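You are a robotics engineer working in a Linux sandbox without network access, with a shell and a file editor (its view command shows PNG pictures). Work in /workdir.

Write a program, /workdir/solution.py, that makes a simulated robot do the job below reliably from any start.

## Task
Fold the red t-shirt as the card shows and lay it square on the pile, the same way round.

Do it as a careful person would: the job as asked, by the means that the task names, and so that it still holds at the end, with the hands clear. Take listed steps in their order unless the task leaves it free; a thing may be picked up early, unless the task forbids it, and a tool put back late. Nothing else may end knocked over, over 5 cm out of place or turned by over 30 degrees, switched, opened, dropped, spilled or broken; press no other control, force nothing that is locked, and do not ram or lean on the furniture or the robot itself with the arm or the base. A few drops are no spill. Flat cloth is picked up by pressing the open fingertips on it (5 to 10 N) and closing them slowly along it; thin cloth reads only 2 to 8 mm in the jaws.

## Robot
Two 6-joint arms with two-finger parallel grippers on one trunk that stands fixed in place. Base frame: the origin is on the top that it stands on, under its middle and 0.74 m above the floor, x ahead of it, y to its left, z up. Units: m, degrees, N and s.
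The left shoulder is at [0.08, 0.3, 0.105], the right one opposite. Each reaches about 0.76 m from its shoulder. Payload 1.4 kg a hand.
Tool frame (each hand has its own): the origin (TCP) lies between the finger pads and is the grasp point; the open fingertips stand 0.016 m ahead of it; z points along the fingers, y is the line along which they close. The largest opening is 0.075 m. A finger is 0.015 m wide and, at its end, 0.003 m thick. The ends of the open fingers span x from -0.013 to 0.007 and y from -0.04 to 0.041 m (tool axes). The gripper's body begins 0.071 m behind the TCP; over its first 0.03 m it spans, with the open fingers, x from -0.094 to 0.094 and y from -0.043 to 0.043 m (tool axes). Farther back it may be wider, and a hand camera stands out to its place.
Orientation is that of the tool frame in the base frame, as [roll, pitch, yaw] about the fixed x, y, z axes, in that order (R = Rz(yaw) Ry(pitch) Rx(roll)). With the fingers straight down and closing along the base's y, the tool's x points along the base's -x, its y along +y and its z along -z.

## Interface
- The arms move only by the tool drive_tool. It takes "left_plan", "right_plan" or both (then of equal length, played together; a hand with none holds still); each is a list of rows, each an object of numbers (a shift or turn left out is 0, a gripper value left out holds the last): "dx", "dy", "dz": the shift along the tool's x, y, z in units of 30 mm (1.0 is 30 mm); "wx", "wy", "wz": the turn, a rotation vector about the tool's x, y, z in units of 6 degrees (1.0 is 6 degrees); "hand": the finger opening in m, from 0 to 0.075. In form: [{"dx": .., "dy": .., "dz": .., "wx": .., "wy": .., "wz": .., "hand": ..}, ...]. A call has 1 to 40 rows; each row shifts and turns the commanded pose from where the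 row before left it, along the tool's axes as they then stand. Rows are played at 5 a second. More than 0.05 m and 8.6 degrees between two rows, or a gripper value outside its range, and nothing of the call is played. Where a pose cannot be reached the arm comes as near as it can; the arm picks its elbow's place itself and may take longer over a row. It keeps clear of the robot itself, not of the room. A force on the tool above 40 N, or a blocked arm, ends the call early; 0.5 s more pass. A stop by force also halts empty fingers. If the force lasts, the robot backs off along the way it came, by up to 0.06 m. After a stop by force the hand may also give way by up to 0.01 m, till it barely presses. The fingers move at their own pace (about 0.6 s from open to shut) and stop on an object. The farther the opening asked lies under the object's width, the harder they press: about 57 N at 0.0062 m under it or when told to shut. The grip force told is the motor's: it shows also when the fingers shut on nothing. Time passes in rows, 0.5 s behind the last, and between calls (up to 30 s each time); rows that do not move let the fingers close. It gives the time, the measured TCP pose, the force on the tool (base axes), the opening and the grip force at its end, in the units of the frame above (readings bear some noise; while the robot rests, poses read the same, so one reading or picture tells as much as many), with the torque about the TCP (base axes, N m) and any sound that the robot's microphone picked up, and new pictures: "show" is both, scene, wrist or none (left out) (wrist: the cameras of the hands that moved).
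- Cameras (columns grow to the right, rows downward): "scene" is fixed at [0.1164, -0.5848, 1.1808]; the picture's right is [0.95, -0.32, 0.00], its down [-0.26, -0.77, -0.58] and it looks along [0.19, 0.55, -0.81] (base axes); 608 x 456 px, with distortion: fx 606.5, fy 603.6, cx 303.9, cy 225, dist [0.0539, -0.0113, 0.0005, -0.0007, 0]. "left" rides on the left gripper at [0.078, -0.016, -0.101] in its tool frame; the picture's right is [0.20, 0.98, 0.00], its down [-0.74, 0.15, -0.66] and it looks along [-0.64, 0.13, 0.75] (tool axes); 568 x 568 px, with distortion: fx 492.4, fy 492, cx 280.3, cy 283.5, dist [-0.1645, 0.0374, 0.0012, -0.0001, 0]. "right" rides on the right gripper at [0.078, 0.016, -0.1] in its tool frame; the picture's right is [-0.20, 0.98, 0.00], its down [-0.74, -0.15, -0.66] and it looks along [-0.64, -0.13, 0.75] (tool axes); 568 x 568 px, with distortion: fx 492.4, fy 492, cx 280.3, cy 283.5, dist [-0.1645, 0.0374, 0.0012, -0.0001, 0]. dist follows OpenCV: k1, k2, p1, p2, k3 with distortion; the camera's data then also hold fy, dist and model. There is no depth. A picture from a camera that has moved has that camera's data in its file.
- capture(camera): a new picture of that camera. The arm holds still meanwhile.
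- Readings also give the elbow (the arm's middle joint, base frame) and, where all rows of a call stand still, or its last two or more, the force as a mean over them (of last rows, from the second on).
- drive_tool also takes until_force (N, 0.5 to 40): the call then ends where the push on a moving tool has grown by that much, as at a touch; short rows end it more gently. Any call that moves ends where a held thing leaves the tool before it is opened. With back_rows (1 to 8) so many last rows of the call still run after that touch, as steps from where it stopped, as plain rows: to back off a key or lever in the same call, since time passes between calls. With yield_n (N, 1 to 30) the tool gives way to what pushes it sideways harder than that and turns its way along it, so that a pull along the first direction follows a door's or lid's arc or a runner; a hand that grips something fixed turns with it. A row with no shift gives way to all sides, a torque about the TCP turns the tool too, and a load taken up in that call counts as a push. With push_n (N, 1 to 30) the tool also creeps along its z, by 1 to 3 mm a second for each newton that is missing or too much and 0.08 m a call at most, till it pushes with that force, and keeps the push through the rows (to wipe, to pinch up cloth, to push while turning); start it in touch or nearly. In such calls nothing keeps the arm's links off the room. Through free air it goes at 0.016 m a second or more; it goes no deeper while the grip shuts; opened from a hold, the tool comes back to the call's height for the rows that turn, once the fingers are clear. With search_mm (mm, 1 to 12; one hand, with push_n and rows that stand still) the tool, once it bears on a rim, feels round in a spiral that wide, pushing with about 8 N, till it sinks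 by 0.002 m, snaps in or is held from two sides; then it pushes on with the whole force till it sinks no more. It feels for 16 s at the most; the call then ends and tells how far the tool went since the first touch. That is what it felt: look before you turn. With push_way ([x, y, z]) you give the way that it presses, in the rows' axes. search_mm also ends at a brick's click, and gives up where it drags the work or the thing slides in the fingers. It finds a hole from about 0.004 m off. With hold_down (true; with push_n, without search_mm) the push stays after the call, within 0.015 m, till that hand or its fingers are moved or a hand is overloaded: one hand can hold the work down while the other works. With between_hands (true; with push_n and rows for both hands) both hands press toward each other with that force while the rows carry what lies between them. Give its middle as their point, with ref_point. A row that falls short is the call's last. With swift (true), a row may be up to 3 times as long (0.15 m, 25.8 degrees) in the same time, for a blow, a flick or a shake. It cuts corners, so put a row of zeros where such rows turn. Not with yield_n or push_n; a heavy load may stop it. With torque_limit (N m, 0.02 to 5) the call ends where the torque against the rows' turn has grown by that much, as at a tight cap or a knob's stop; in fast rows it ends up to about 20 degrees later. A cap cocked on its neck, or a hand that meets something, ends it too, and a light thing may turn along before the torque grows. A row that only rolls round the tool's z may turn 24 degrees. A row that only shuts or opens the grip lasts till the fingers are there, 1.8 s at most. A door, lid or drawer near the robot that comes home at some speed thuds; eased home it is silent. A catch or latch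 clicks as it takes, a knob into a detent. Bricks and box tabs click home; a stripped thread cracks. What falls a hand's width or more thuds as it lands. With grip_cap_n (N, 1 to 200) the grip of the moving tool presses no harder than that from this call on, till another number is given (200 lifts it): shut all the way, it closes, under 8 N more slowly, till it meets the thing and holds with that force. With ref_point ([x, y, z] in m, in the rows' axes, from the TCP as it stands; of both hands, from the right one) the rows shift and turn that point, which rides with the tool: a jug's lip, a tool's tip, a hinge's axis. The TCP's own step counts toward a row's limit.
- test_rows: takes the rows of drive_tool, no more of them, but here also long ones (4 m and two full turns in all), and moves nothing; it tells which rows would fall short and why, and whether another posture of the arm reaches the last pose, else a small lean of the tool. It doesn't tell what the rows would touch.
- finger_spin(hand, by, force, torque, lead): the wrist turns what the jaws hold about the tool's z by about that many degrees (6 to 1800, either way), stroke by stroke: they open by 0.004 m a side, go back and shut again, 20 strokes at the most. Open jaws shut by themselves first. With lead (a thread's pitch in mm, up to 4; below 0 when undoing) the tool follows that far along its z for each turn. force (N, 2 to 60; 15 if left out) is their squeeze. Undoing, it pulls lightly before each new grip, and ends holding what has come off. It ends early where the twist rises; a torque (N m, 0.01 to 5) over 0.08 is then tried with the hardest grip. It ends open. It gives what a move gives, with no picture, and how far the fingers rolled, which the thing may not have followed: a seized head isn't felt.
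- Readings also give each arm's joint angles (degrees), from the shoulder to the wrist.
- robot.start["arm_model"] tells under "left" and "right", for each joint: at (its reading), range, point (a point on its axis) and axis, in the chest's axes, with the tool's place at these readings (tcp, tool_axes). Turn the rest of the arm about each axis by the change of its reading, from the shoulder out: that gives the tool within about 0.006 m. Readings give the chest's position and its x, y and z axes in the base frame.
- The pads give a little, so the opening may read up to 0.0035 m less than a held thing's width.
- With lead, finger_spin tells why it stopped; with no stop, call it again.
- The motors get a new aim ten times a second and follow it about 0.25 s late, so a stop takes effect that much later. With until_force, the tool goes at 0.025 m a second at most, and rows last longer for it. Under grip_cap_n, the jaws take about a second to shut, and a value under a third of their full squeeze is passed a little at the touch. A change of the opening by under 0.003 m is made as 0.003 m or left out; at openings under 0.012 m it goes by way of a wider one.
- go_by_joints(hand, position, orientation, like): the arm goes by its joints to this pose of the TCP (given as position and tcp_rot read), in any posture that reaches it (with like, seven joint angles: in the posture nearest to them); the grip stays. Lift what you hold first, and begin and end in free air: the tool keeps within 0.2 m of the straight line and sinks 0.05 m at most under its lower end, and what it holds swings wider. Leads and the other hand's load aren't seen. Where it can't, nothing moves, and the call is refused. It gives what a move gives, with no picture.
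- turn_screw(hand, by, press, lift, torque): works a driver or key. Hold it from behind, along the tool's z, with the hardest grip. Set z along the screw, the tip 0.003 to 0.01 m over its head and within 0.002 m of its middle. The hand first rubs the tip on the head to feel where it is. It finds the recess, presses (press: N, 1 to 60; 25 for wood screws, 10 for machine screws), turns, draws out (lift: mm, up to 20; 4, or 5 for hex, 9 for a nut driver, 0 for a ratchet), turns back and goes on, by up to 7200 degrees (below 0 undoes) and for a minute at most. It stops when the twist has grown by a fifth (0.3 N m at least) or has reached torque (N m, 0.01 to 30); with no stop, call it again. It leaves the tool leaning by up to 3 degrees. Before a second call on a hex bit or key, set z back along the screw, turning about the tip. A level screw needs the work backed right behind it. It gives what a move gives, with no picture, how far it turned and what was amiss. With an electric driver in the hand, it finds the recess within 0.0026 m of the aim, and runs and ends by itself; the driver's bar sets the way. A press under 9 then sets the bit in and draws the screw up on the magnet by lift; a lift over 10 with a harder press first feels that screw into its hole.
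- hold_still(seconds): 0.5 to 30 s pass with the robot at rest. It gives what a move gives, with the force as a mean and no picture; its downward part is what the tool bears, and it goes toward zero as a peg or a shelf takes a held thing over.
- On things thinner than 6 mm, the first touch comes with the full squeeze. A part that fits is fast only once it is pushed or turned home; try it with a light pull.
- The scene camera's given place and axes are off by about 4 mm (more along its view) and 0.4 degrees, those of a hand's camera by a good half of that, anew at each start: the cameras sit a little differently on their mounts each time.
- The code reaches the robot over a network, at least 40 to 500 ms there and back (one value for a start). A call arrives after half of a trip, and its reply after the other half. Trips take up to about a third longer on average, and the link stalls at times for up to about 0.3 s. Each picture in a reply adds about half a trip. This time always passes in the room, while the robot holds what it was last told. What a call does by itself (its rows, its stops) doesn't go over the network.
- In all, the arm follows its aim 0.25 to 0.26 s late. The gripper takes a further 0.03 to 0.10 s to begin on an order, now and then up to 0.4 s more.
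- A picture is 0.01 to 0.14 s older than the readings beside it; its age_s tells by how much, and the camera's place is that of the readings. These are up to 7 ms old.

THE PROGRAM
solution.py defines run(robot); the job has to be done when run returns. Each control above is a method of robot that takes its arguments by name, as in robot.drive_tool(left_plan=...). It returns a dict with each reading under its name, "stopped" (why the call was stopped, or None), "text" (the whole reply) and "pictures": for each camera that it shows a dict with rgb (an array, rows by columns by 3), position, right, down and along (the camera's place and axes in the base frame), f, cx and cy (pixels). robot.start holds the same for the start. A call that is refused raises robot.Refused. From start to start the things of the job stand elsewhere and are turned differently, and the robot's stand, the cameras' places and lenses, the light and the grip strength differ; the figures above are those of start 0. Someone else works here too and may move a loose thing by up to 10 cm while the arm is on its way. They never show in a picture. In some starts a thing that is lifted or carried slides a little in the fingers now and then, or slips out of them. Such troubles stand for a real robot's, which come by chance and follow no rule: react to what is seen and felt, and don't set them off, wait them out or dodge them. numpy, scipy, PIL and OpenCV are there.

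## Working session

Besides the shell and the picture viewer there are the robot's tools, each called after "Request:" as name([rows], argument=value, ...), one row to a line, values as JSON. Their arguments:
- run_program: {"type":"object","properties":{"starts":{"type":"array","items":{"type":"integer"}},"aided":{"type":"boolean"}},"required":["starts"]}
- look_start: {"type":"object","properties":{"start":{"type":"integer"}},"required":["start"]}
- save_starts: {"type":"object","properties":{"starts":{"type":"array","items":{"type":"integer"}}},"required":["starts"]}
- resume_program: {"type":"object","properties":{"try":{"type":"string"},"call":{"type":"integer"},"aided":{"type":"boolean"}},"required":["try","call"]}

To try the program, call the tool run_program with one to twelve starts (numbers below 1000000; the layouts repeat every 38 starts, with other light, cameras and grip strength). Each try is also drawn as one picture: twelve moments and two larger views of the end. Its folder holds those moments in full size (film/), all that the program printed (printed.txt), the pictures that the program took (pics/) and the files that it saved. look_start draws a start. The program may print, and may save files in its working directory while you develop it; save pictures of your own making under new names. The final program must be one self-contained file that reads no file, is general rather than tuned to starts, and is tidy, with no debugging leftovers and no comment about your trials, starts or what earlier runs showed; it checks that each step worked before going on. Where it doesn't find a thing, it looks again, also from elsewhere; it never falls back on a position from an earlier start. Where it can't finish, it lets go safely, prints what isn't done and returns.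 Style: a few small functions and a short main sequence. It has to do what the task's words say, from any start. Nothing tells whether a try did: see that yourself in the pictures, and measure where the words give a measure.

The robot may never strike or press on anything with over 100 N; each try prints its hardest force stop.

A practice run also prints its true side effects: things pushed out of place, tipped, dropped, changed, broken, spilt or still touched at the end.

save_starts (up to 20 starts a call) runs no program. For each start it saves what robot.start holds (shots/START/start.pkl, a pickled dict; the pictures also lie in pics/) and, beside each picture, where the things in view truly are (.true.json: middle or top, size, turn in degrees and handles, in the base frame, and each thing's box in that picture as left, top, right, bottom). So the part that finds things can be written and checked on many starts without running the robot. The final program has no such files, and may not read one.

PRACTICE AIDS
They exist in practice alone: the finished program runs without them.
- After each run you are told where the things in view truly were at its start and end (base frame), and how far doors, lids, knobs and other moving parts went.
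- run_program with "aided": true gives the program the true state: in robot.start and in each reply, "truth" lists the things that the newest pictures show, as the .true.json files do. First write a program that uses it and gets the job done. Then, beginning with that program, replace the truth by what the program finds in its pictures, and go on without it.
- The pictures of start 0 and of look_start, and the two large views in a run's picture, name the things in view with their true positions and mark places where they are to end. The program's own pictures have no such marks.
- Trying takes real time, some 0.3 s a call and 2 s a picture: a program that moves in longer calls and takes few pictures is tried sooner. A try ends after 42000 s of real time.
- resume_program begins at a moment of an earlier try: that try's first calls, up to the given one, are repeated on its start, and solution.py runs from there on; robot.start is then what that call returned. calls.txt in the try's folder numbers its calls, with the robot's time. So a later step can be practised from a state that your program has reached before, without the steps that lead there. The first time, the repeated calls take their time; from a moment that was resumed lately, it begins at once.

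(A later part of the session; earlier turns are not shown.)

```bash
cd /workdir/dev; cat parts/g_moves.py parts/e_plan.py
```

```text
# ----------------------------------------------------------------------------------------------------- looking

def close_views(arms, room, target, count):
    hand = nearer_hand(target)
    return arms.tour(hand, view_postures(room, hand, target, count))


def overhead_views(arms, room, pose, z):
    """Pictures from straight above the corners and the edges of a folded shirt."""
    marks = np.linspace(box(*PILE_SIZE)[:-1], box(*PILE_SIZE)[1:], 2, endpoint=False, axis=1).reshape(-1, 2)
    postures = [overhead_posture(room, target) for target in put(pose, marks) + z * UP]
    return [view for hand in HANDS for view in arms.tour(hand, [q for owner, q in postures if owner == hand])]


def wide_views(arms, postures):
    return [view for hand in HANDS for view in arms.tour(hand, mirrored(hand, postures))]


def find(arms, room, views, test, z):
    """The shape of a shirt, with more looks where the views miss it or cut it off."""
    try:
        shape = Shape(views, test, z, doubt=0.1)
    except Failed:
        views = views + wide_views(arms, np.r_[TABLE_VIEWS, ROOM_VIEWS])
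        shape = Shape(views, test, z, doubt=0.3)
    for _ in range(3):
        blind = shape.rim[at(depth_in(shape.unseen), shape.rim) > -0.008]
        if len(blind) < 3:
            break
        views = views + close_views(arms, room, blind[len(blind) // 2], 1)
        shape = Shape(views, test, z, doubt=0.1)
    return shape


def survey(arms, room, z=0.004):
    return find(arms, room, wide_views(arms, TABLE_VIEWS), is_red, z)


def inspect(arms, room, near, test, z):
    """The shape of a folded shirt, seen from right above it."""
    for _ in range(3):
        shape = find(arms, room, close_views(arms, room, vec(*near[:2], z), 3), test, z)
        if norm(shape.centre[:2] - near[:2]) < 0.05:
            break
        near = shape.centre
    return shape


def find_packet(arms, room, near, under=0.0):
    shirt = inspect(arms, room, near, is_red, under + 0.012)
    return shirt, *packet_frame(shirt, near[2])


def check_covers(shirt, pose, size):
    """The shirt on the pile has to cover the pile and show its front."""
    blue, other = votes(shirt.views, is_blue, PILE_TOP - 0.005)
    if (beyond(pose, size, CELLS[(blue > 1.5) & (other < 0.5)]) > 0.02).sum() * CELL ** 2 > 0.0001:
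        raise Failed("the shirt does not lie square on the pile")
    red, other = votes(shirt.views, is_red, shirt.z)
    if ((other > red) & (beyond(pose, size, CELLS) < -0.02)).sum() * CELL ** 2 < 0.001:
        raise Failed("the shirt's front is not on top")


def find_stack(arms, room, near):
    found = find_packet(arms, room, near, PILE_TOP)
    check_covers(*found)
    return found


def check_neat(shirt, near, tolerance):
    """Measures the shirt on the pile from overhead, and how far its edges can lie from those of the pile under it."""
    both = Shape(shirt.views, lambda view: is_red(view) | is_blue(view), shirt.z, doubt=9)
    pose, size = packet_frame(shirt, near[2])
    if (np.abs(size - PILE_SIZE - 0.003).max() > tolerance - 0.003 or beyond(pose, size, shirt.rim).max() > 0.015
            or collar_offset(Shape(shirt.views, is_red, PILE_TOP, doubt=1), pose) > 0.025):
        raise Failed("the shirt on the pile is not neat")
    if (np.abs(both.extent(pose)) - np.divide(PILE_FACE, 2) + np.abs(size - PILE_SIZE) / 2).max() > tolerance:
        raise Failed("the shirt does not lie square on the pile")


def find_pile(arms, room, near):
    pile = inspect(arms, room, near, is_blue, 0.035)
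    return pile, pile_frame(pile), PILE_SIZE


# ---------------------------------------------------------------------------------------------- handling cloth

def press_on(arms, shirt, path, opening, force):
    """Sets the open fingertips on the path's first point, unless the shirt has been moved."""
    if path.cost.max() > 150:
        raise Missed("the hands cannot make the next move")
    arms.travel({hand: arms.solve(hand, *goal) for hand, goal in path.step(0).goals.items()}, opening, show="wrist")
    if norm(shirt.centre - arms.room.doubted) > 0.005 and shirt.strayed(list(map(arms.view, path.hands))) > 0.2:
        arms.room.doubted = shirt.centre
        raise Missed("the shirt seems to have been moved")
    try:
        arms.go(path.step(1, 0.03 * UP, speed=0.2), path.step(1, 0.014 * UP, rows=1), path.step(1, 0.002 * UP, rows=3),
                path.step(1, rows=2, press=force))
    except Failed as trouble:
        raise Missed(trouble) from None


def pinch(arms, shirt, path, opening=0.036, force=6):
    press_on(arms, shirt, path, opening, force)
    arms.go(Step(dict.fromkeys(path.hands), 0), path.step(1, 0.02 * UP, rows=2))
    if not all(map(arms.holds, path.hands)):
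        raise Missed("the fingers shut on no cloth")


def carry(arms, path, first, last, speed):
    arms.go(*path.steps(first, last, speed))
    if not all(map(arms.holds, path.hands)):
        raise Failed("the cloth slipped out of the fingers")


def let_go(arms, path, opening=0.02):
    arms.go(Step(dict.fromkeys(path.hands), opening), path.step(-2, speed=0.08), path.step(-1))
    arms.trail = unit(level(path.tips[-4] - path.tips[-3]).mean(0))
    arms.park()


def tighten(arms, path, k, lag):
    """Draws the hands apart at a point of the path until the cloth holds them back; returns their distance."""
    for width in np.arange(arms.span() + lag, norm(path.tips[-3, 0] - path.tips[-3, 1]) + 0.095, lag):
        arms.go(path.step(k, width=width, speed=0.2))
        if width - arms.span() > lag:
            break
    return arms.span()


def hang_and_lay(arms, room, shirt, grips, yaw, lay, opening=0.036, slack=15, lag=0.015):
    """Pinches the shirt at grips, lets it hang from a taut edge and lays it down along lay."""
    path = plan_hang(room, grips, yaw, lay, slack)
    pinch(arms, shirt, path, opening)
    carry(arms, path, 2, 4, 0.2)
    path = plan_hang(room, grips, yaw, narrowed(lay, tighten(arms, path, 3, lag) - 0.002), spins=path.spins)
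    for first, last, speed in ((4, 5, 0.1), (5, 6, 0.1), (6, -2, 0.13)):
        carry(arms, path, first, last, speed)
    let_go(arms, path)


def fold_over(arms, room, shirt, points, inward, land, speed, lean, spins=()):
    """Pinches the shirt's edge near two points and folds it over; land tells where the held cloth goes."""
    edge = np.array([shirt.edge(point, inward) for point in points])
    tips = arc(edge + BITE * inward, land(edge + BITE * inward))
    tips[0] = edge + 0.01 * inward
    path = plan_fold(room, tips, bearing(inward) + 90, lean, spins)
    pinch(arms, shirt, path)
    carry(arms, path, 2, 5, speed)
    carry(arms, path, 5, -2, speed)
    let_go(arms, path)


def heap_up(arms, room, shirt, cells, z):
    """Takes the shirt by one of the cells, at height z, and lets it down on the open table."""
    spot = room.open_spot()
    grip = level(cells[norm(cells - spot).argmin()])
    tips = np.array([grip, grip, (grip + spot) / 2, spot, spot]) + np.outer([z, 0.2, 0.33, 0.3, 0.04], UP)
    path = plan_either(room, tips, np.full(5, room.pile[2]), 0, 90)
    pinch(arms, shirt, path, 0.045)
    carry(arms, path, 2, -2, 0.15)
    let_go(arms, path, 0.04)


def slide(arms, path, force):
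    """Takes the fingertips along a path that slides a folded shirt. They keep their force, or else their height."""
    last, rise = len(path.tips) - 3, 0
    for k in range(1, last + 1):
        lag = path.tips[k, 0] - arms.pose(path.hands[0])[0]
        if norm(level(lag)) > 0.045:
            raise Failed("the fingertips have stuck")
        rise = np.clip(-lag[2] if force else rise + 0.7 * lag[2], -0.012, 0.012)
        arms.go(path.step(min(k + 1, last), rise * UP + (k == last) * level(lag), speed=0.08, spin=40, press=force))
    arms.go(path.step(-2, speed=0.1), path.step(-1))
    arms.park()


def put_down(arms):
    """Lays whatever the hands hold up on free table, lets go and parks them."""
    lifted = [hand for hand in HANDS if arms.holds(hand) and arms.pose(hand)[0][2] > 0.05]
    for z in (0.25, 0.04) if lifted else ():
        goals, arms.trail = dict.fromkeys(HANDS, PARKED), vec(0)
        for hand in lifted:
            spot = arms.room.open_spot() + vec(0, 0.12 * SIDE[hand] * (len(lifted) - 1), z)
            goals[hand] = spot, tool(bearing(spot - BASE[hand]))
        with suppress(Failed):
            arms.go(Step(goals, speed=0.15))
    poses = {hand: arms.pose(hand) for hand in HANDS}
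    low = {hand: (level(tip) + HOVER * UP, axes) for hand, (tip, axes) in poses.items() if tip[2] < HOVER}
    with suppress(Failed):
        arms.go(Step(dict.fromkeys(HANDS), 0.04), Step(low, speed=0.15))
    with suppress(Failed):
        arms.park()


@contextmanager
def may_miss(arms, kind=Missed):
    """Lets go after a missed hold, so that the step can be tried again."""
    try:
        yield
    except kind as trouble:
        print("Looking again:", trouble)
        put_down(arms)


def persistent(step):
    """Repeats a step, which begins with a look, while it misses its hold."""
    def tries(arms, room, *known):
        for _ in range(3):
            with may_miss(arms):
                return step(arms, room, *known)
        raise Failed("the fingers got no hold of the shirt")
    return tries


# ---------------------------------------------------------------------------------------------------- planning

HOVER = 0.09
DETOURS = grid([0.2, 0.5, 0.8], [0, -25, 25], [0, -20], [0, -20, 20], [0, -30], [0], [0])
LEANS = grid(np.arange(-40, 100, 8), np.arange(-36, 37, 12))


@dataclass
class Path:
    """Tips and axes of the hands: above the cloth, on it, along their way, and twice on leaving it."""
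    hands: tuple
    tips: np.ndarray
    axes: np.ndarray
    spins: list
    cost: np.ndarray

    def step(self, k, shift=0.0, width=None, **options):
        tips = narrowed(self.tips[k], width) if width else self.tips[k]
        return Step(dict(zip(self.hands, zip(tips + shift, self.axes[k]))), **options)

    def steps(self, first, last, speed, spin=60, press=0):
        return [self.step(k, speed=speed, spin=spin, press=press) for k in range(len(self.tips))[first:last]]


def narrowed(pairs, width):
    middle = pairs.mean(-2, keepdims=True)
    return middle + unit(pairs - middle) * width / 2


def heading(pairs):
    """For each of a row of pairs of points, the direction from the second to the first."""
    return np.unwrap(bearing(pairs[:, 0] - pairs[:, 1]), period=360)[:, None]


def nearer_hand(point):
    return "left" if point[1] > 0 else "right"


def stretch(hand, points):
    """Rough cost of a hand being too far out, too near its foot or behind the trunk."""
    foot, flat, z = BASE[hand][:2], points[..., :2], np.minimum(points[..., 2], 0.2)
    return (excess(norm(flat - foot) - 0.45 - z / 2, 0.075) + excess(0.2 + z / 4 - norm(flat - foot), 0.03)
            + excess(0.16 - off_line(np.zeros(2), foot, flat), 0.03) + excess(0.1 - flat[..., 0], 0.02))


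def strain(pairs):
    """Rough cost of the worst of a row of (left, right) places of the hands."""
    left, right, a, b = level(pairs[..., 0, :]), level(pairs[..., 1, :]), level(BASE["left"]), level(BASE["right"])

    def parts(p, q, r, s):
        return np.cross(q - p, r - p)[..., 2] * np.cross(q - p, s - p)[..., 2] < 0

    apart = np.minimum(off_line(left, b, right), off_line(right, a, left))
    return (stretch("left", pairs[..., 0, :]) + stretch("right", pairs[..., 1, :])
            + excess(np.minimum(0.22, norm(left - right)) - apart, 0.035)
            + 50 * (parts(a, left, b, right) & parts(b, right, a, left))).max(-1)


def least_strain(pairs):
    return np.minimum(strain(pairs), strain(pairs[..., ::-1, :]))


def left_first(pairs):
    """The slice that gives each hand the points of a row of pairs that suit it."""
    return slice(None, None, 1 if strain(pairs) < strain(pairs[:, ::-1]) else -1)


def risk(room, centres):
    """Cost of an arm's balls being near the robot or the room."""
    return excess(0.035 - own_gap(centres), 0.009) + np.minimum(excess(0.04 - room.clearance(centres), 0.014), 80)


def rated(room, hand, tips, axes):
    """Joint angles, balls and cost of poses."""
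    q, margin = joints_for(hand, tips, axes)
    centres = balls(hand, q)
    return q, centres, excess(12 - margin, 5) + risk(room, centres)


def postures(room, hand, tips, yaw, wish, spins):
    """Axes, balls, cost and roll for each spin of the fingers, each point of a path and each lean of the hand."""
    out = np.unwrap(bearing(tips - BASE[hand]), period=360)
    wanted = np.unwrap(yaw, period=360) - out
    wanted = wrap(wanted[1] + spins[:, None]) + wanted - wanted[1]
    roll = np.clip(wanted, -105, 105)
    leans = toward(out - 90)[:, None] * LEANS[:, :1] + toward(out)[:, None] * LEANS[:, 1:]
    axes, touching = turn(leans) @ tool(out + roll)[:, :, None], tips[:, 2] == tips[1, 2]
    axes[:, touching] = tool((yaw[touching] + spins[:, None])[..., None], np.linspace(-44, 44, len(LEANS)))
    q, centres, cost = rated(room, hand, tips[:, None], axes)
    care = np.where(tips[:, 2] < 0.1, 4, 0.5) + 8 * touching
    cost += (1 - dot(axes[..., 2], wish[:, None])) * care[:, None]
    cost += ((wanted - roll) ** 2 * care / 4000 + (wrap(2 * spins[:, None]) / 60) ** 2 / len(tips))[..., None]
    return axes, centres, cost, q[..., 5]


def smoothest(axes, cost, roll, line):
    """Indices of the spin and of the leans that make the cheapest smooth path, which turns little against line."""
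    fingers, held, total, back = axes[..., 2], line[:, None, None] @ axes, cost[:, 0], []
    for k in range(1, cost.shape[1]):
        bend = np.abs(1 - fingers[:, k] @ np.swapaxes(fingers[:, k - 1], 1, 2))
        flips = np.abs(roll[:, k, :, None] - roll[:, k - 1, None]) > 120
        wringing = norm(held[:, k] - np.swapaxes(held[:, k - 1], 1, 2)) if line.any() else 0
        ways = total[:, None] + (120 if k == 1 else 20) * bend ** 1.5 + 100 * flips + wringing
        back.append(ways.argmin(-1))
        total = ways.min(-1) + cost[:, k]
    spin, *leans = np.unravel_index(total.argmin(), total.shape)
    for best in back[::-1]:
        leans.insert(0, best[spin, leans[0]])
    return spin, np.arange(len(leans)), leans


def clash(a, b):
    return excess(0.035 - gap(a, b), 0.011)


def near_parked(hand, centres):
    """Cost of an arm's balls being near the other arm, which is parked."""
    return clash(centres, balls(HANDS[1 - HANDS.index(hand)], PARKED))


def plan(room, hands, tips, yaw, lean=0.45, slack=15, spins=None, steady=0):
    """Finds the hands' orientations along tips (point, hand), which begin on the cloth and end where it is let go.

    The fingers close across yaw, give or take slack. At the end they point back by lean toward where they came
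    from; with a lean below zero they point ahead all the way. steady is the cost of their wringing the cloth, that
    is, of turning by a radian against the line between the hands.
    """
    back = lean * unit(level(tips[-1] - tips[-2]))
    out = tips[-1] + 0.03 * unit(UP + back) + 0.006 * unit(back)
    yaw = np.pad(yaw + 0 * tips[..., 0], ((1, 2), (0, 0)), "edge")
    above = narrowed(tips[0], max(norm(tips[0, 0] - tips[0, -1]), 0.19)) + HOVER * UP
    tips = np.r_[[above], tips, [out, out + 0.07 * UP]]
    inward = level(tips[:, ::-1] - tips)
    wish = unit(inward) * np.clip((0.24 - norm(inward)) * 3.5, 0, 0.45)[..., None] - UP
    wish[-4 if lean > 0 else 0:-1] -= back
    spins = spins or [grid(np.arange(-slack, slack + 1, 15), [0, 180]).sum(1)] * len(hands)
    axes, centres, cost, roll = zip(*[postures(room, hand, tips[:, i], yaw[:, i], unit(wish[:, i]), spins[i])
                                      for i, hand in enumerate(hands)])
    if len(hands) == 1:
        cost = [cost[0] + near_parked(*hands, *centres)]
    line = steady * unit(inward[:, 0])
    picks, meeting = [smoothest(*own, line) for own in zip(axes, cost, roll)], 0
    for i in (0, 1, 0) * (len(hands) - 1):
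        other = centres[1 - i][picks[1 - i]]
        if clash(centres[i][picks[i]], other).sum() > 0.1:
            picks[i] = smoothest(axes[i], cost[i] + clash(centres[i], other[:, None]), roll[i], line)
        both = np.array([centres[i][picks[i]], other])
        meeting = np.maximum(clash(*both), np.r_[clash(*(both[:, :-1] + both[:, 1:]) / 2), 0])
    axes = np.stack([a[pick] for a, pick in zip(axes, picks)], 1)
    total = meeting + room.brushing(tips).sum(1) + sum(c[pick] for c, pick in zip(cost, picks))
    total[1:] += norm(np.diff(line[:, None, None] @ axes, axis=0)).sum((1, 2))
    return Path(hands, tips, axes, [s[[pick[0]]] for s, pick in zip(spins, picks)], total)


def best_of(paths):
    return min(paths, key=lambda path: path.cost.sum())


def detours(room, starts, goals):
    """For both hands, joint angles to pass on the way to their goals, so as to keep off the room and each other."""
    vias, centres, cost, share = [], [], [], np.linspace(0, 1, 6)[1:, None]
    for hand in HANDS:
        start, goal = starts[hand], goals.get(hand, starts[hand])
        options = DETOURS if hand in goals else DETOURS[:1]
        via = np.clip(start + (goal - start) * options[:, :1] + options[:, 1:], LOW + 1, HIGH - 1)[:, None]
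        centres.append(balls(hand, np.concatenate([start + (via - start) * share, via + (goal - via) * share], 1)))
        cost.append((risk(room, centres[-1]) + excess(0.12 - centres[-1][..., :2, 2].min(-1), 0.02)).sum(1)
                    + norm(options[:, 1:]) / 10 + np.abs(options[:, 0] - 0.5))
        vias.append(via[:, 0])
    left, right = [np.argsort(c)[:20] for c in cost]
    total = cost[0][left, None] + cost[1][right] + clash(centres[0][left, None], centres[1][right]).sum(-1)
    i, j = np.unravel_index(total.argmin(), total.shape)
    return {hand: via for hand, via in zip(HANDS, (vias[0][left[i]], vias[1][right[j]])) if hand in goals}


def sights(room, hand, target, distances):
    """Joint angles, camera place, slant and cost of each way in which a hand's camera can look at the target."""
    slant, side, spin, far = grid(np.arange(0, 57, 8), np.arange(0, 360, 30), np.arange(0, 360, 15), distances).T
    mount, ray = vec(0.081, -0.016 * SIDE[hand], -0.117), unit(vec(-0.45, 0.1 * SIDE[hand], 0.88))
    axes = turn(toward(side), slant) @ tool(spin) @ turn(unit(np.cross(ray, UP)), np.degrees(np.arccos(ray[2])))
    eyes = target - far[:, None] * (axes @ ray)
    tips = eyes - axes @ mount
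    q, centres, cost = rated(room, hand, tips, axes)
    return q, eyes, slant, cost + near_parked(hand, centres) + 15 * (0.4 - far) + excess(0.16 - tips[:, 2], 0.02)


def view_postures(room, hand, target, count):
    """Joint angles from which a hand's camera looks down on the target from different sides."""
    q, eyes, slant, cost = sights(room, hand, target, [0.35, 0.4])
    chosen = []
    for _ in range(count):
        chosen.append((cost + slant / 10).argmin())
        cost += 4 * np.exp(-(norm(eyes - eyes[chosen[-1]]) / 0.12) ** 2)
    return q[chosen]


def overhead_posture(room, target):
    """The hand and the joint angles with which a camera best looks straight down on the target."""
    options = []
    for hand in HANDS:
        q, _, slant, cost = sights(room, hand, target, [0.25, 0.3])
        options.append(((cost + slant).min(), hand, q[(cost + slant).argmin()]))
    return min(options)[1:]
```

```bash
cd /workdir/dev; cat parts/f_shirt.py
```

```text
# ------------------------------------------------------------------------------------------- the shirt's shapes

# Length, half the body's width, half the folded width, and how much cloth a pinch at an edge takes.
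LENGTH, BODY, STRIP, BITE = 0.44, 0.155, 0.088, 0.022
# The width of the flap that a side fold makes at the hem, and how far above the hem that fold is pinched.
FLAP, HEM_GRIP = 0.068, 0.05
NECK = [(-0.05, -0.14), (-0.012, -0.058), (0, -0.05), (-0.008, 0), (0, 0.05), (-0.012, 0.058), (-0.05, 0.14)]
HALF_FOLDED = [(-0.19, -0.14), (-0.197, -0.18), (-0.115, -0.225), *NECK[:-1], (-0.03, STRIP),
               (-LENGTH, STRIP), (-LENGTH, -0.135), (-0.19, -0.14)]


def sided(outline, side):
    """An outline of a shirt whose left side (1) is folded in, for either side."""
    return (np.array(outline) * [1, side])[::side]


def end_of(depth, half_width):
    """The outline of a square end at the origin, with its two sides."""
    return [(depth, half_width), (0, half_width), (0, -half_width), (depth, -half_width)]


def shows_print(shirt):
    return shirt.holes.sum() * CELL ** 2 > 0.001


def hem_frame(shirt, depth):
    """The pose of the hem, if it shows with so much of both sides. No end that is near the print is the hem."""
    hem, miss = shirt.fit(end_of(depth, BODY))
    near_print = shows_print(shirt) and np.median(local(hem, CELLS[shirt.holes])[:, 0]) < 0.14
    return hem if miss < 0.28 and not near_print else None


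def hem_corners(shirt, trail):
    """The ends of the hem, if it shows as a square end, or as a straight edge from the corner that trailed."""
    hem = hem_frame(shirt, 0.11)
    if hem is not None:
        return put(hem, [(0, BODY), (0, -BODY)])
    points, _, angles = shirt.tips()
    for first in np.argsort(-dot(points, trail))[:int(trail.any())]:
        for other in points[np.maximum(angles, angles[first]) < 120]:
            edge = np.linspace(points[first], other, 12)
            if 0.2 < norm(edge[0] - other) < 0.28 and np.abs(shirt.inside(edge)).max() < 0.014:
                return edge[[0, -1]]
    return None


def flat_frame(shirt):
    """The pose of a shirt that lies spread out and where its hem ends, or None if it doesn't."""
    hem = hem_frame(shirt, 0.17)
    length = 0 if hem is None else shirt.extreme(hem, (1, 0), y=(-0.08, 0.08))[0]
    return (shifted(hem, length), -length) if 0.31 < length < 0.47 else None


def half_frame(shirt, side):
    """A half-folded shirt's pose, going by its folded edge, and how far its collar lies toward the open side."""
    pose, miss = shirt.fit(sided(HALF_FOLDED, side))
    if miss > 0.6:
        raise Failed("the first side is not folded in straight")
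    pose = shirt.fit(sided([(-0.04, STRIP), (-LENGTH, STRIP), (-LENGTH, 0)], side), pose, (0.02, 0.02, 5))[0]
    top = shirt.extreme(pose, (1, 0), y=(-0.08, 0.08))[0]
    collar = shirt.fit(sided(NECK[:-1], side), shifted(pose, top), (0.012, 0.035, 12))[0]
    return pose, -0.7 * side * local(pose, collar)[1]


def is_even(shirt, pose, side):
    """Whether a half-folded shirt has its full length, and a straight open side at about its due distance."""
    xs = np.linspace(0.03 - LENGTH, -0.25, 7)
    border = shirt.border(pose, -side, xs)
    line = np.polyval(np.polyfit(xs, border, 1), xs)
    return (shirt.extreme(pose, (1, 0), y=(-0.08, 0.08))[0] > -0.028 and np.abs(border - line).max() < 0.009
            and BODY - 0.042 < line.min() and line.max() < BODY + 0.025)


def packet_frame(shirt, angle):
    """Pose and size of a folded shirt whose collar points roughly along angle."""
    pose, size = np.r_[shirt.centre[:2], angle], PILE_SIZE
    for within in (30, 6):
        pose, miss = shirt.fit(box(*size), pose, (0.015, 0.015, within))
        low, high = shirt.extent(pose)
        pose, size = shifted(pose, *(low + high) / 2), high - low
    if miss > 0.8 or np.abs(size - PILE_SIZE).max() > 0.03 or beyond(pose, size, shirt.rim).max() > 0.025:
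        raise Failed("the folded shirt is not square or not of the pile's size")
    return pose, size


def collar_offset(shirt, pose):
    """How far a folded shirt's collar lies from the middle of its width."""
    top = shifted(pose, shirt.extreme(pose, (1, 0))[0])
    return abs(local(pose, shirt.fit([(-0.02, -0.075), *NECK[1:-1], (-0.02, 0.075)], top, (0.012, 0.045, 15))[0])[1])


def collar_marks(pile, pose):
    """How strongly dark seams show where the collar of a folded shirt at this pose would be."""
    patch, total = put(pose, grid(np.arange(0.04, 0.08, CELL), np.arange(-0.045, 0.045, CELL))), 0
    for view in pile.views:
        seams = np.abs(tints(view, 2)[2] - tints(view, 7)[2]) * view["unhidden"]
        total = total + at(from_above(view, np.dstack([seams, view["unhidden"]]), PILE_TOP), patch).sum(0)
    return total[0] / (total[1] + 1)


def pile_frame(pile):
    pose = pile.fit(PILE_OUTLINE)[0]
    pose = max(pose, shifted(pose, 0, 0, 180), key=lambda way: collar_marks(pile, way))
    pose, miss = pile.fit(PILE_OUTLINE, pose, (0.015, 0.015, 8))
    if miss > 0.5:
        raise Failed("the pile was not made out")
    return pose


# ------------------------------------------------------------------------------------------- where to work on it

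PLACES = grid(np.arange(0.1, 0.56, 0.015), np.arange(-0.39, 0.4, 0.015), np.arange(-180, 180, 7.5))

# The hands' way up from a packet's fold, and down onto the pile.
FLIP_GRIP = 0.068
FLIP_LIFT = np.array([[(x, y, z) for y in (FLIP_GRIP, -FLIP_GRIP)]
                      for x, z in ((-0.09, 0.006), (-0.058, 0.1), (-0.032, 0.215))])
FLIP_LAY = np.array([[(x, y, z + PILE_TOP) for y in (-FLIP_GRIP, FLIP_GRIP)] for x, z in (
    (0.146, 0.22), (0.119, 0.18), (0.084, 0.145), (0.029, 0.09), (-0.022, 0.04), (-0.058, 0.02))])

# How much a push may turn the pile in a metre, and how long it may be.
PUSH_BENDS, PUSH_LENGTHS = np.arange(-180, 181, 30)[:, None], np.arange(0, 0.19, 0.012)


def arc(start, end):
    """The way of points that are folded over from start to end."""
    t = np.linspace(0, np.pi, 7)[:, None, None]
    rise = 0.42 * norm(end - start)[:, None] * np.sin(t)
    return start + (end - start) * (t / (2 * np.pi) + (1 - np.cos(t)) / 4) + rise * UP


def laying(length, far):
    """Distance from its end point, and height, along the way of a hand that lays down a hanging cloth.

    The hand starts at far; if that is less than the cloth's length, the rest is laid as a pleat.
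    """
    near = 0.18 + (length - far) / 2
    slope = [(far - share * length, (0.98 - 0.96 * share) * length) for share in (0.55, 0.72)]
    if far < length:
        slope = [(near, length - 0.9 * (far - near)), (near - 0.02, 0.06), (near / 2 + 0.01, 0.045)]
    between = ((far + slope[0][0]) / 2, (length + slope[0][1]) / 2 - 0.005)
    return np.array([(far, length + 0.06), (far, length - 0.015), between, *slope, (0.04, 0.03), (0, 0.007)])


def laying_back(end, length, far, width):
    """The (left, right) places of hands that lay a cloth down along -x."""
    return np.array([[(end + x, y, z) for y in (width / 2, -width / 2)] for x, z in laying(length, far)])


def laying_sideways(side):
    """The (left, right) places of hands that lay a shirt down by the line of its first fold."""
    way = laying(STRIP + 0.24, STRIP + 0.29)
    way[0, 1] -= 0.03
    ends = (-0.017 - BITE, HEM_GRIP - LENGTH)[::side]
    return np.array([[(x, side * (STRIP - y), z) for x in ends] for y, z in way])


def on_trunk(x, half_width):
    """For all places, the cost of a rectangle of cloth being near the trunk."""
    trunk = -dot(turn(UP, -PLACES[:, 2]), level(PLACES)[:, None])
    return excess(0.08 - norm(trunk - np.clip(trunk, (x[0], -half_width, 0), (x[1], half_width, 0))), 0.015)


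def lay_cost(room, lay):
    """For all places, the rough cost of the hands' way while they lay the shirt down."""
    way = np.r_[lay[1:], (lay[-4:-1] + lay[-3:]) / 2]
    return strain(put(PLACES, lay[[0, -4, -3, -1]])) + room.brushing(put(PLACES, way)).sum((1, 2))


def cheapest(rough, *planners, places=PLACES, tries=7):
    """The least cost of all places, and that place. Paths are planned and counted in for those of least rough cost."""
    guess, found = rough.copy(), []
    for _ in range(tries):
        k = guess.argmin()
        extra = 0.5 * sum(planner(places[k]).cost.sum() for planner in planners)
        found.append((rough[k] + extra, k))
        apart = norm(wrap(places - places[k]) / np.resize([0.04, 0.04, 12], places.shape[1]))
        guess = np.maximum(guess, rough + extra * np.exp(-apart ** 2))
    return min(found)[0], places[min(found)[1]]


def plan_fold(room, tips, yaw, lean, spins=()):
    """The path of a fold. Where the hands come close, each pair of the given spins is tried to keep them apart."""
    pairs = [list(pair[:, None] + [0, 180]) for pair in grid(spins, spins)]
    return best_of(plan(room, HANDS, tips[:, left_first(tips)], yaw, lean, spins=pair) for pair in pairs or [None])


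def plan_hang(room, grips, yaw, lay, slack=15, spins=None):
    """A path that lifts the shirt by its grips, spreads the hands above the start of lay, and goes along that."""
    halfway = level(0.65 * grips + 0.35 * lay[0]) + lay[0, 0, 2] / 2 * UP
    loose = min(norm(grips[0] - grips[1]), norm(lay[0, 0] - lay[0, 1]))
    tips = np.r_[[grips], narrowed(np.array([halfway, lay[0]]), loose), lay]
    return plan(room, HANDS, tips, yaw + heading(tips) - heading(tips)[0], slack=slack, spins=spins)


def strip_place(room, side):
    """Where to lay the shirt with this side folded in, so that the other folds can be made there."""
    lay, outline = laying_sideways(side), along(sided(HALF_FOLDED, side), 0.11)[0]
    edge = np.array([(0.015 - LENGTH, -side * (BODY - 0.012), 0), (-0.125, -side * 0.225, 0)])
    hem = np.array([(0.012 - LENGTH, y, 0) for y in (0.063, -0.063)])
    second = arc(edge, edge * [1, -1, 1] - vec(0, 2 * side * STRIP))
    last = arc(hem, hem * [0, 1, 1] + (-0.03, 0, 0.018))
    rough = (2 * room.crowding(put(PLACES, outline), 0.02) + 6 * room.crowding(put(PLACES, edge), 0.04)
             + on_trunk((-LENGTH, 0), STRIP) + lay_cost(room, lay)
             + least_strain(put(PLACES, second[[0, -1]])) + 0.7 * least_strain(put(PLACES, last[::3])))
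    return cheapest(rough, lambda place: plan_hang(room, put(place, lay[-1] * [1, -1, 0]), place[2], put(place, lay)),
                    lambda place: plan_fold(room, put(place, last), place[2] + 90, 0.45), tries=14)


def fold_line(hem, side, border=BODY, middle=-0.008):
    """The (left, right) ends of the fold that takes in a shirt's right side (side 1) or its left."""
    return np.array([(-0.03, -side * (middle + STRIP)), (hem, -side * (border - FLAP))])[::side]


def first_cost(room, ends):
    return 2 * strain(ends[..., None, :, :]) + room.crowding(ends, 0.06) + room.brushing(ends).sum(-1)


def flat_lay(room, grips, yaw):
    """The hands' way to lay the shirt flat by its hem, with a pleat where the table is short."""
    found = []
    for length in (0.41, 0.365, 0.32):
        lay = laying_back(BITE - length, LENGTH - BITE, length - BITE, 0.26)
        onward = [cost + first_cost(room, put(PLACES, fold_line(-length, side)))
                  for side, (cost, _) in room.strips.items()]
        rough = (lay_cost(room, lay) + on_trunk((-length, 0), BODY) + np.min(onward, 0)
                 + 0.5 * room.crowding(put(PLACES, [*NECK[::2], (-length, BODY), (-length, -BODY)]), 0.035)
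                 + 0.1 * room.crowding(put(PLACES, [(-0.15, 0.22), (-0.15, -0.22)]), 0))
        cost, place = cheapest(rough, lambda place: plan_hang(room, grips, yaw, put(place, lay)))
        found.append((cost + excess(LENGTH - length, 0.05), put(place, lay)))
    return min(found, key=lambda option: option[0])[1]


def open_lay(room, grips, yaw):
    """The hands' way to lay the shirt down by its cuffs, so that they can reach its hem afterwards."""
    lay, hem = laying_back(-0.28, 0.36, 0.37, 0.485), put(PLACES, [(0, BODY), (0, -BODY)])
    lay[-2:, :, 2] += 0.02
    body = put(PLACES, grid([0.07, -0.056, -0.14, -0.224], [-0.15, -0.05, 0.05, 0.15]))
    rough = (lay_cost(room, lay) + on_trunk((-0.28, 0), 0.22)
             + (0.5 * room.brushing(hem) + excess(0.12 - room.distance(hem + 0.08 * UP), 0.025)).sum(1)
             + room.crowding(hem, 0.07) + 2 * least_strain(hem[:, None]) + 3 * room.crowding(put(PLACES, lay[-1]), 0.05)
             + room.crowding(body, 0) + 8 * (room.distance(body) == 0).sum(1))
    return put(cheapest(rough, lambda place: plan_hang(room, grips, yaw, put(place, lay), 45))[1], lay)


def packet_crowding(room, poses, margin=0.02):
    """Cost of a folded shirt at each of the poses lacking room, or catching on something."""
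    rim = np.linspace(box(*PILE_SIZE)[:-1], box(*PILE_SIZE)[1:], 7, endpoint=False)
    catching = excess(0.025 - at(room.from_things, put(poses, rim)).min((-1, -2)), 0.009)
    return room.crowding(put(poses, grid([-0.5, 0, 0.5], [-0.5, 0, 0.5]) * PILE_SIZE), margin) + catching


def out_of_the_way(room):
    """The place for the pile, nearest to its own, that leaves room to spread the shirt out."""
    shifts = grid(np.arange(-20, 21), np.arange(-20, 21), [0]) * 0.02
    places, shift = room.own_place() + shifts, norm(shifts)
    cost = (packet_crowding(room, places, 0.04) + 20 * shift + 2 * (shift > 0)
            + excess(0.5 - norm(level(places) - vec(0.25)), 0.035)
            + np.min([stretch(hand, level(places)) for hand in HANDS], 0))
    return places[cost.argmin()]


def lane(pose, size, pile):
    """The width of the lane between a rectangle and the pile."""
    lines = np.stack([pose[..., 2], pose[..., 2] + 90, pile[..., 2], pile[..., 2] + 90])
    spans = [np.abs(toward(lines - p[..., 2])[..., :2]) @ s for p, s in ((pose, size), (pile, PILE_SIZE))]
    return (np.abs(dot(toward(lines), level(pose - pile))) - sum(spans) / 2).max(0)


def too_near(packet, pile):
    """Cost of the packet, or of the hands that take it by its fold, being near the pile."""
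    fold = put(packet, FLIP_LIFT[0, :, :2].mean(0)) + packet * UP
    return excess(0.04 - lane(packet, PILE_SIZE, pile), 0.012) + excess(0.03 - lane(fold, (0.09, 0.37), pile), 0.012)


def turning_over(lift, lay):
    """The (left, right) way of hands that lift a packet, swing it round in front of the trunk and lay it down."""
    order = left_first(np.r_[lift, lay])
    ends = np.array([lift[-1], lay[0]])[:, order]
    angles, share = wrap(bearing(ends[:, 0] - ends[:, 1]) - 90) + 90, np.array([[1 / 3], [2 / 3]])
    middles = ends[1].mean(0) + (1 - share) * level(ends[0] - ends[1]).mean(0)
    spans = FLIP_GRIP * toward(angles[0] + share * (angles[1] - angles[0])) * [[1], [-1]]
    return np.r_[lift[:, order], middles[:, None] + spans, lay[:, order]]


def plan_flip(room, lift, lay):
    tips = turning_over(lift, lay)
    return plan(room, HANDS, tips, heading(tips), lean=1.0, steady=60)


def off_arc(starts, goal):
    """Rough cost of pushing the pile from the starts to the goal, which is best done along one slight arc."""
    far, swing = norm(level(goal - starts)), wrap(goal - starts)[:, 2]
    slant = np.abs(wrap(4 * (bearing(goal - starts) - goal[2] + swing / 2))) / 4
    wrists = level(starts) + 0.2 * unit(level(starts - goal))
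    return (30 * far + (swing / (3 + 80 * far)) ** 4 + excess(far * np.sin(np.radians(slant)), 0.02)
            + excess(np.min([norm(level(wrists - BASE[hand])) for hand in HANDS], 0) - 0.43, 0.025))


def flip_strain(pairs):
    """Rough cost of the hands' way with a packet: high up and far out they have to lean, which wrings it."""
    far = norm(level(pairs - [BASE[hand] for hand in HANDS])) + pairs[..., 2] / 2
    return strain(pairs) + excess(far - 0.57, 0.035).max((-1, -2))


def flip_places(room, packet):
    """Where the packet and the pile are to lie, so that both hands can turn the one over onto the other."""
    room.keep_off()
    spots = np.r_[[packet], PLACES[::5]]
    docks = room.pile - grid(np.arange(-0.26, 0.45, 0.02), np.arange(-0.44, 0.45, 0.02), np.arange(-60, 61, 10))
    spot_cost = packet_crowding(room, spots) + 3 * (spots != packet).any(1) + np.abs(wrap(spots - packet)[:, 2]) / 45
    dock_cost = packet_crowding(room, docks, 0.05) + off_arc(docks, room.own_place()) + 2 * (docks != room.pile).any(1)
    options, rough = [], []
    for order in (1, -1):
        lifting = spot_cost + flip_strain(put(spots, FLIP_LIFT[:, ::order]))
        landing = dock_cost + flip_strain(put(docks, FLIP_LAY[:, ::order]))
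        i, j = grid(np.argsort(lifting)[:1000], np.argsort(landing)[:100]).astype(int).T
        options.append(np.c_[spots[i], docks[j]])
        rough.append(lifting[i] + landing[j] + too_near(spots[i], docks[j])
                     + excess(0.04 - lane(spots[i], PILE_SIZE, (docks[j] + room.pile) / 2), 0.012))
    best = cheapest(np.concatenate(rough), lambda o: plan_flip(room, put(o[:3], FLIP_LIFT), put(o[3:], FLIP_LAY)),
                    places=np.concatenate(options), tries=12)[1]
    room.keep_off(room.pile)
    return best[:3], best[3:]


def slide_way(room, start, goal):
    """Poses by which a packet gets to the goal without brushing anything."""
    change = np.r_[(goal - start)[:2], wrap(goal[2] - start[2])]
    vias = grid(np.arange(-0.16, 0.17, 0.02), np.arange(-0.16, 0.17, 0.02), [0, 0.5, 1])
    vias = np.c_[vias[:, :2] + change[:2] / 2, vias[:, 2] * change[2]][:, None]
    share = np.linspace(0, 1, 9)[1:, None]
    ways = start + np.concatenate([0 * vias, vias * share, vias + (change - vias) * share], 1)
    effort = ((np.diff(ways, axis=1) * [60, 60, 0.06]) ** 2).sum((1, 2))
    return ways[(packet_crowding(room, ways).sum(1) + effort).argmin(), ::2]


def plan_either(room, tips, yaw, lean, slack):
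    """The path of whichever hand goes along tips better."""
    return best_of(plan(room, (hand,), tips[:, None], yaw[:, None], lean, slack) for hand in HANDS)


@dataclass
class Slide:
    """The fingertips' path, the pose to which it takes a folded shirt, their opening and their downward force."""
    path: Path
    end: np.ndarray
    opening: float
    force: float


def plan_slide(room, start, goal):
    """The open fingertips take the packet along by its middle."""
    way = slide_way(room, start, goal)
    return Slide(plan_either(room, level(way), way[:, 2] + 90, 0, 90), goal, 0.075, 5)


def plan_tow(room, start, goal):
    """The shut fingertips draw the pile from near its middle, lest it tip; where the way is narrow, they push it."""
    way = slide_way(room, start, goal)
    crowding = packet_crowding(room, way)
    if crowding.max() > crowding[[0, -1]].max() + 8:
        return plan_push(room, start, goal)
    tips = level(way) + 0.035 * toward(bearing(goal - start) + way[:, 2] - way[-1, 2]) + PILE_TOP * UP
    return Slide(plan_either(room, tips, way[:, 2], 0, 90), way[-1], 0, 6)


def pushes(room, starts):
    """The pile's pose, the fingertips' place and yaw, and the cost, for each start, face, bend and length of push."""
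    face, depth = np.array([[0, 90, 180, 270], np.tile(PILE_SIZE, 2) / 2 + 0.013])[..., None, None]
    swing = PUSH_BENDS * PUSH_LENGTHS
    yaw = starts[:, 2, None, None, None] + face + swing
    poses = put(starts, PUSH_LENGTHS[:, None] * toward(face + swing / 2)) + (yaw - face)[..., None] * UP
    tips = (level(poses) + 0.01 * UP - (depth + 0.03 * (PUSH_LENGTHS == 0))[..., None] * toward(yaw)
            + 0.00006 * PUSH_BENDS[..., None] * toward(yaw - 90))
    axes = tool(yaw[:, :, :1, :, None, None] + [[0], [180]], np.outer([1, -1], [0, 20, 40]))
    hands = np.min([rated(room, hand, tips[:, :, :1, :, None, None], axes)[2] + [3, 1, 0] for hand in HANDS], -1)
    cost = 2 * np.maximum.accumulate(hands, -2).min((0, -1)) + (PUSH_BENDS / 130) ** 4 + (PUSH_LENGTHS / 0.09) ** 4 + 3
    return poses, tips, yaw, cost + 2 * np.maximum.accumulate(packet_crowding(room, poses) + room.brushing(tips), -1)


def plan_push(room, start, goal):
    """The first of the pushes on the pile's lowest shirt that best take it to the goal, or None if none would help."""
    def amiss(poses):
        return excess(norm(level(goal - poses)), 0.009) + excess(np.abs(wrap(goal - poses)[..., 2]), 7)

    poses, tips, yaw, cost = pushes(room, start[None])
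    ends, costs, firsts, best = poses.reshape(-1, 3), cost.ravel(), np.arange(cost.size), (amiss(start), 0)
    for _ in range(4):
        k = (costs + amiss(ends)).argmin()
        best = min(best, (costs[k] + amiss(ends[k]), firsts[k]))
        order = np.argsort(costs + 100 * norm(level(goal - ends)) + (wrap(goal - ends)[:, 2] / 6) ** 2)
        kept = order[np.sort(np.unique(ends[order] // [0.025, 0.025, 10], axis=0, return_index=True)[1])[:30]]
        ends, _, _, further = pushes(room, ends[kept])
        ends, costs, firsts = ends.reshape(-1, 3), (costs[kept] + further.T).T.ravel(), firsts[kept].repeat(cost.size)
    *push, length = np.unravel_index(best[1], cost.shape)
    way = (*push, np.unique(np.linspace(0, length, 6).round().astype(int)))
    return Slide(plan_either(room, tips[way], yaw[way], -0.5, 0), poses[way][-1], 0.075, 0) if length else None
```

```bash
cd /workdir/dev; cat fin.py u3.py u1.py; cat all4.sh; grep -n "earlier" *.py | head -20
```

```text
# rebuild views of a final-build run from its pics
from vw import *
import json,os
def index(r):
    c=f'/workdir/tmp/ix_{r}.pkl'
    if os.path.exists(c): return pickle.load(open(c,'rb'))
    st=pickle.load(open(f'/workdir/shots/{r.split("start")[1]}/start.pkl','rb'));A=Arms(type('R',(),dict(start=st)));M={h:A.view(h)['mount'] for h in HANDS};V=[]
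    for f in sorted(glob.glob(f'/workdir/runs/{r}/pics/*.json'),key=lambda f:(int(f.split('/')[-1].split('_')[0]),f)):
        n,h=f.split('/')[-1][:-5].split('_')
        if int(n)==0 or h not in HANDS: continue
        v=json.load(open(f));ax=np.array([v['right'],v['down'],v['along']]).T@M[h][1].T;q=joints_for(h,v['position']-ax@M[h][0],ax)[0]
        d=np.abs(mirrored(h,np.r_[TABLE_VIEWS,ROOM_VIEWS])-q).max(1);V.append({**v,'hand':h,'q':q,'mount':M[h],'n':int(n),'file':f[:-4]+'png','k':int(d.argmin()) if d.min()<9 else -1})
    ev=[];i=0;ks=[v['k'] for v in V]
    while i<len(V):
        if ks[i:i+20]==list(range(10))*2: kind,m='cal',34
        elif ks[i:i+6]==[0,1,2]*2: kind,m='survey',6
        elif i+1<len(V) and V[i]['n']==V[i+1]['n']: kind,m='grip',2
        else: kind,m='one',1
        if kind=='one' and ev and ev[-1][0]=='one' and V[i]['n']-ev[-1][1][-1]['n']<4: ev[-1][1].append(V[i])
        else: ev.append((kind,V[i:i+m]))
        i+=m
    X=dict(ev=ev,cal={});pickle.dump(X,open(c,'wb'));return X
def rgb(v): return {**v,'rgb':np.ascontiguousarray(cv2.imread(v['file'])[...,::-1])}
def calib(r,k=0):
    c=f'/workdir/tmp/cal_{r}_{k}.pkl'
    if os.path.exists(c): return pickle.load(open(c,'rb'))
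    V=[rgb(v) for v in [e[1] for e in index(r)['ev'] if e[0]=='cal'][k]];O={h:optics([v for v in V if v['hand']==h]) for h in HANDS};V=[{**v,**O[v['hand']]} for v in V];P=matches(V);E=fit_errors(V,P)
    C=dict(optics=O,errors=E);old=None
    if k: old=Room.__new__(Room);old.__dict__.update(calib(r,k-1)['room'])
    C['room']=Room([placed(C,v) for v in V],P,old).__dict__;pickle.dump(C,open(c,'wb'));return C
def placed(C,v):
    v=v if 'rgb' in v else rgb(v);e,a=camera_pose(v,C['errors'][v['hand']]);return {**v,'eye':e,'axes':a,**C['optics'][v['hand']]}
def roomof(C): r=Room.__new__(Room);r.__dict__.update(C['room']);return r
if __name__=='__main__':
    for r in runlist():
        print(r,' '.join('\nCAL' if k=='cal' else k[0]+(str(len(v)) if k=='one' else str(v[0]['n']) if k=='survey' else '') for k,v in index(r)['ev']).replace(' g','g'));calib(r)
# packet before the flip and on the pile, per attempt
from fin import *
ims=[];lab=[]
for r in runlist():
    C=calib(r);ev=index(r)['ev'];tip=lambda v:posed(v['hand'],v['q'],C['errors'][v['hand']])[0]
    for i,(k,G) in enumerate(ev):
        if k!='grip' or ev[i-1][0]!='one' or sum(len(e[1]) for e in ev[i-2:i] if e[0]=='one')<10: continue
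        after=[]
        for e in ev[i+1:]:
            if e[0]!='one': break
            after+=e[1]
        if not after: continue
        P=[tip(v) for v in G];V=[placed(C,v) for v in ev[i-1][1][-3:]];sh=Shape(V,is_red,.012,.1);g=np.r_[sh.centre[:2],bearing(sh.centre-np.mean(P,0))];half=.15
        def add(V,z,g,t,pw=4,rim=None):
            im=crop(photo(V,z,pw),g,(half,-half),(half*.9,-half*.9),.0011);mark(im,g,put(g,box(.22,.18)),(0,255,255),half,half*.9,.0011,line=True);ims.append(im);lab.append('%s %d %s'%(r[-3:],V[0]['n'],t))
        add(V,.012,g,'');o=[r[-3:],G[0]['n']]
        try: o+=['before',(packet_frame(sh,g[2])[1]*1e3).round()]
        except Failed: pass
        B=[v for e in ev[i-2:i] if e[0]=='one' for v in e[1]][-11:-3];pile=pile_frame(Shape([placed(C,v) for v in B],is_blue,.035,1));V=[placed(C,v) for v in after[:3]]
        try: p,s=packet_frame(Shape(V,is_red,.054,.1),pile[2]);o+=['after',(s*1e3).round(),'rel',(local(pile,p)[:2]*1e3).round(),round(wrap(p-pile)[2])]
        except Failed: o+=['no frame']
        eye=lambda v:camera_pose(v,C['errors'][v['hand']])[0]
        low=[.285<eye(v)[2]<.39 and norm((eye(v)-pile)[:2])<.2 for v in after];sets=[];j=3
        while j+8<=len(after):
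            if all(low[j:j+8]) and after[j+7]['n']-after[j]['n']<16: sets.append(after[j:j+8]);j+=8
            else: j+=1
        if sets:
            V=[placed(C,v) for v in sets[-1]];sh=Shape(V,is_red,STACK_TOP,9);both=Shape(V,lambda v:is_red(v)|is_blue(v),STACK_TOP,9)
            try:
                pose,size=packet_frame(sh,pile[2]);o+=['size',(size*1e3).round(),'out %d collar %d bound %d'%(beyond(pose,size,sh.rim).max()*1e3,collar_offset(Shape(V,is_red,PILE_TOP,1),pose)*1e3,1e3*(np.abs(both.extent(pose))-np.divide(PILE_FACE,2)+np.abs(size-PILE_SIZE)/2).max())]
            except Failed: o+=['failed']
        add(V,STACK_TOP,pile,'over'*bool(sets),12);print(*o)
show(ims,6,lab,os.environ.get('O','t'))
# surveys of a final run: u1.py 50:308 from to
from fin import *
a,b=map(int,sys.argv[2:4]);sys.argv=sys.argv[:2];r=runlist()[0];C=calib(r);ims=[];lab=[];ev=index(r)['ev']
for i,(k,V) in enumerate(ev):
    if k!='survey' or not a<=V[0]['n']<=b: continue
    G=next((e for e in ev[i+1:i+4] if e[0]!='one'),('',));P=[posed(v['hand'],v['q'],C['errors'][v['hand']])[0] for v in G[1]] if G[0]=='grip' else []
    ims.append(paint(photo([placed(C,v) for v in V]),[put(np.r_[g[:2],0],box(.014,.014)) for g in P],crop=(.6,-.02,.46,-.3),scale=.66));lab.append(V[0]['n'])
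show(ims,7,lab,os.environ.get('O','t'))
export OMP_NUM_THREADS=1 OPENBLAS_NUM_THREADS=1
(K=2 python3 fk4.py ${1:-0 1 2 3 5 7 8 13 14 15 16 17 18 22 23 24 27 29 30 32 36 37} > /tmp/a.txt 2>&1 &  python3 fk4.py ${2:-4 9 20 33 28 6 31 10 25 12 19 21 11f 26f 34f} > /tmp/b.txt 2>&1; wait); cat /tmp/a.txt /tmp/b.txt | sed 's/The shirt is folded and lies on the pile.//; s/t [0-9]* calls [0-9]* cpu [0-9]* |//; s/aside //; s/Not done.*//' | tr '\n' ' ' | sed 's/==/\n/g' | tr -s ' \t' ' ' | cut -c1-220
fk4.py:14:def true_init(s,views,pairs,earlier):
s.py:14:def true_init(s,views,pairs,earlier):
```

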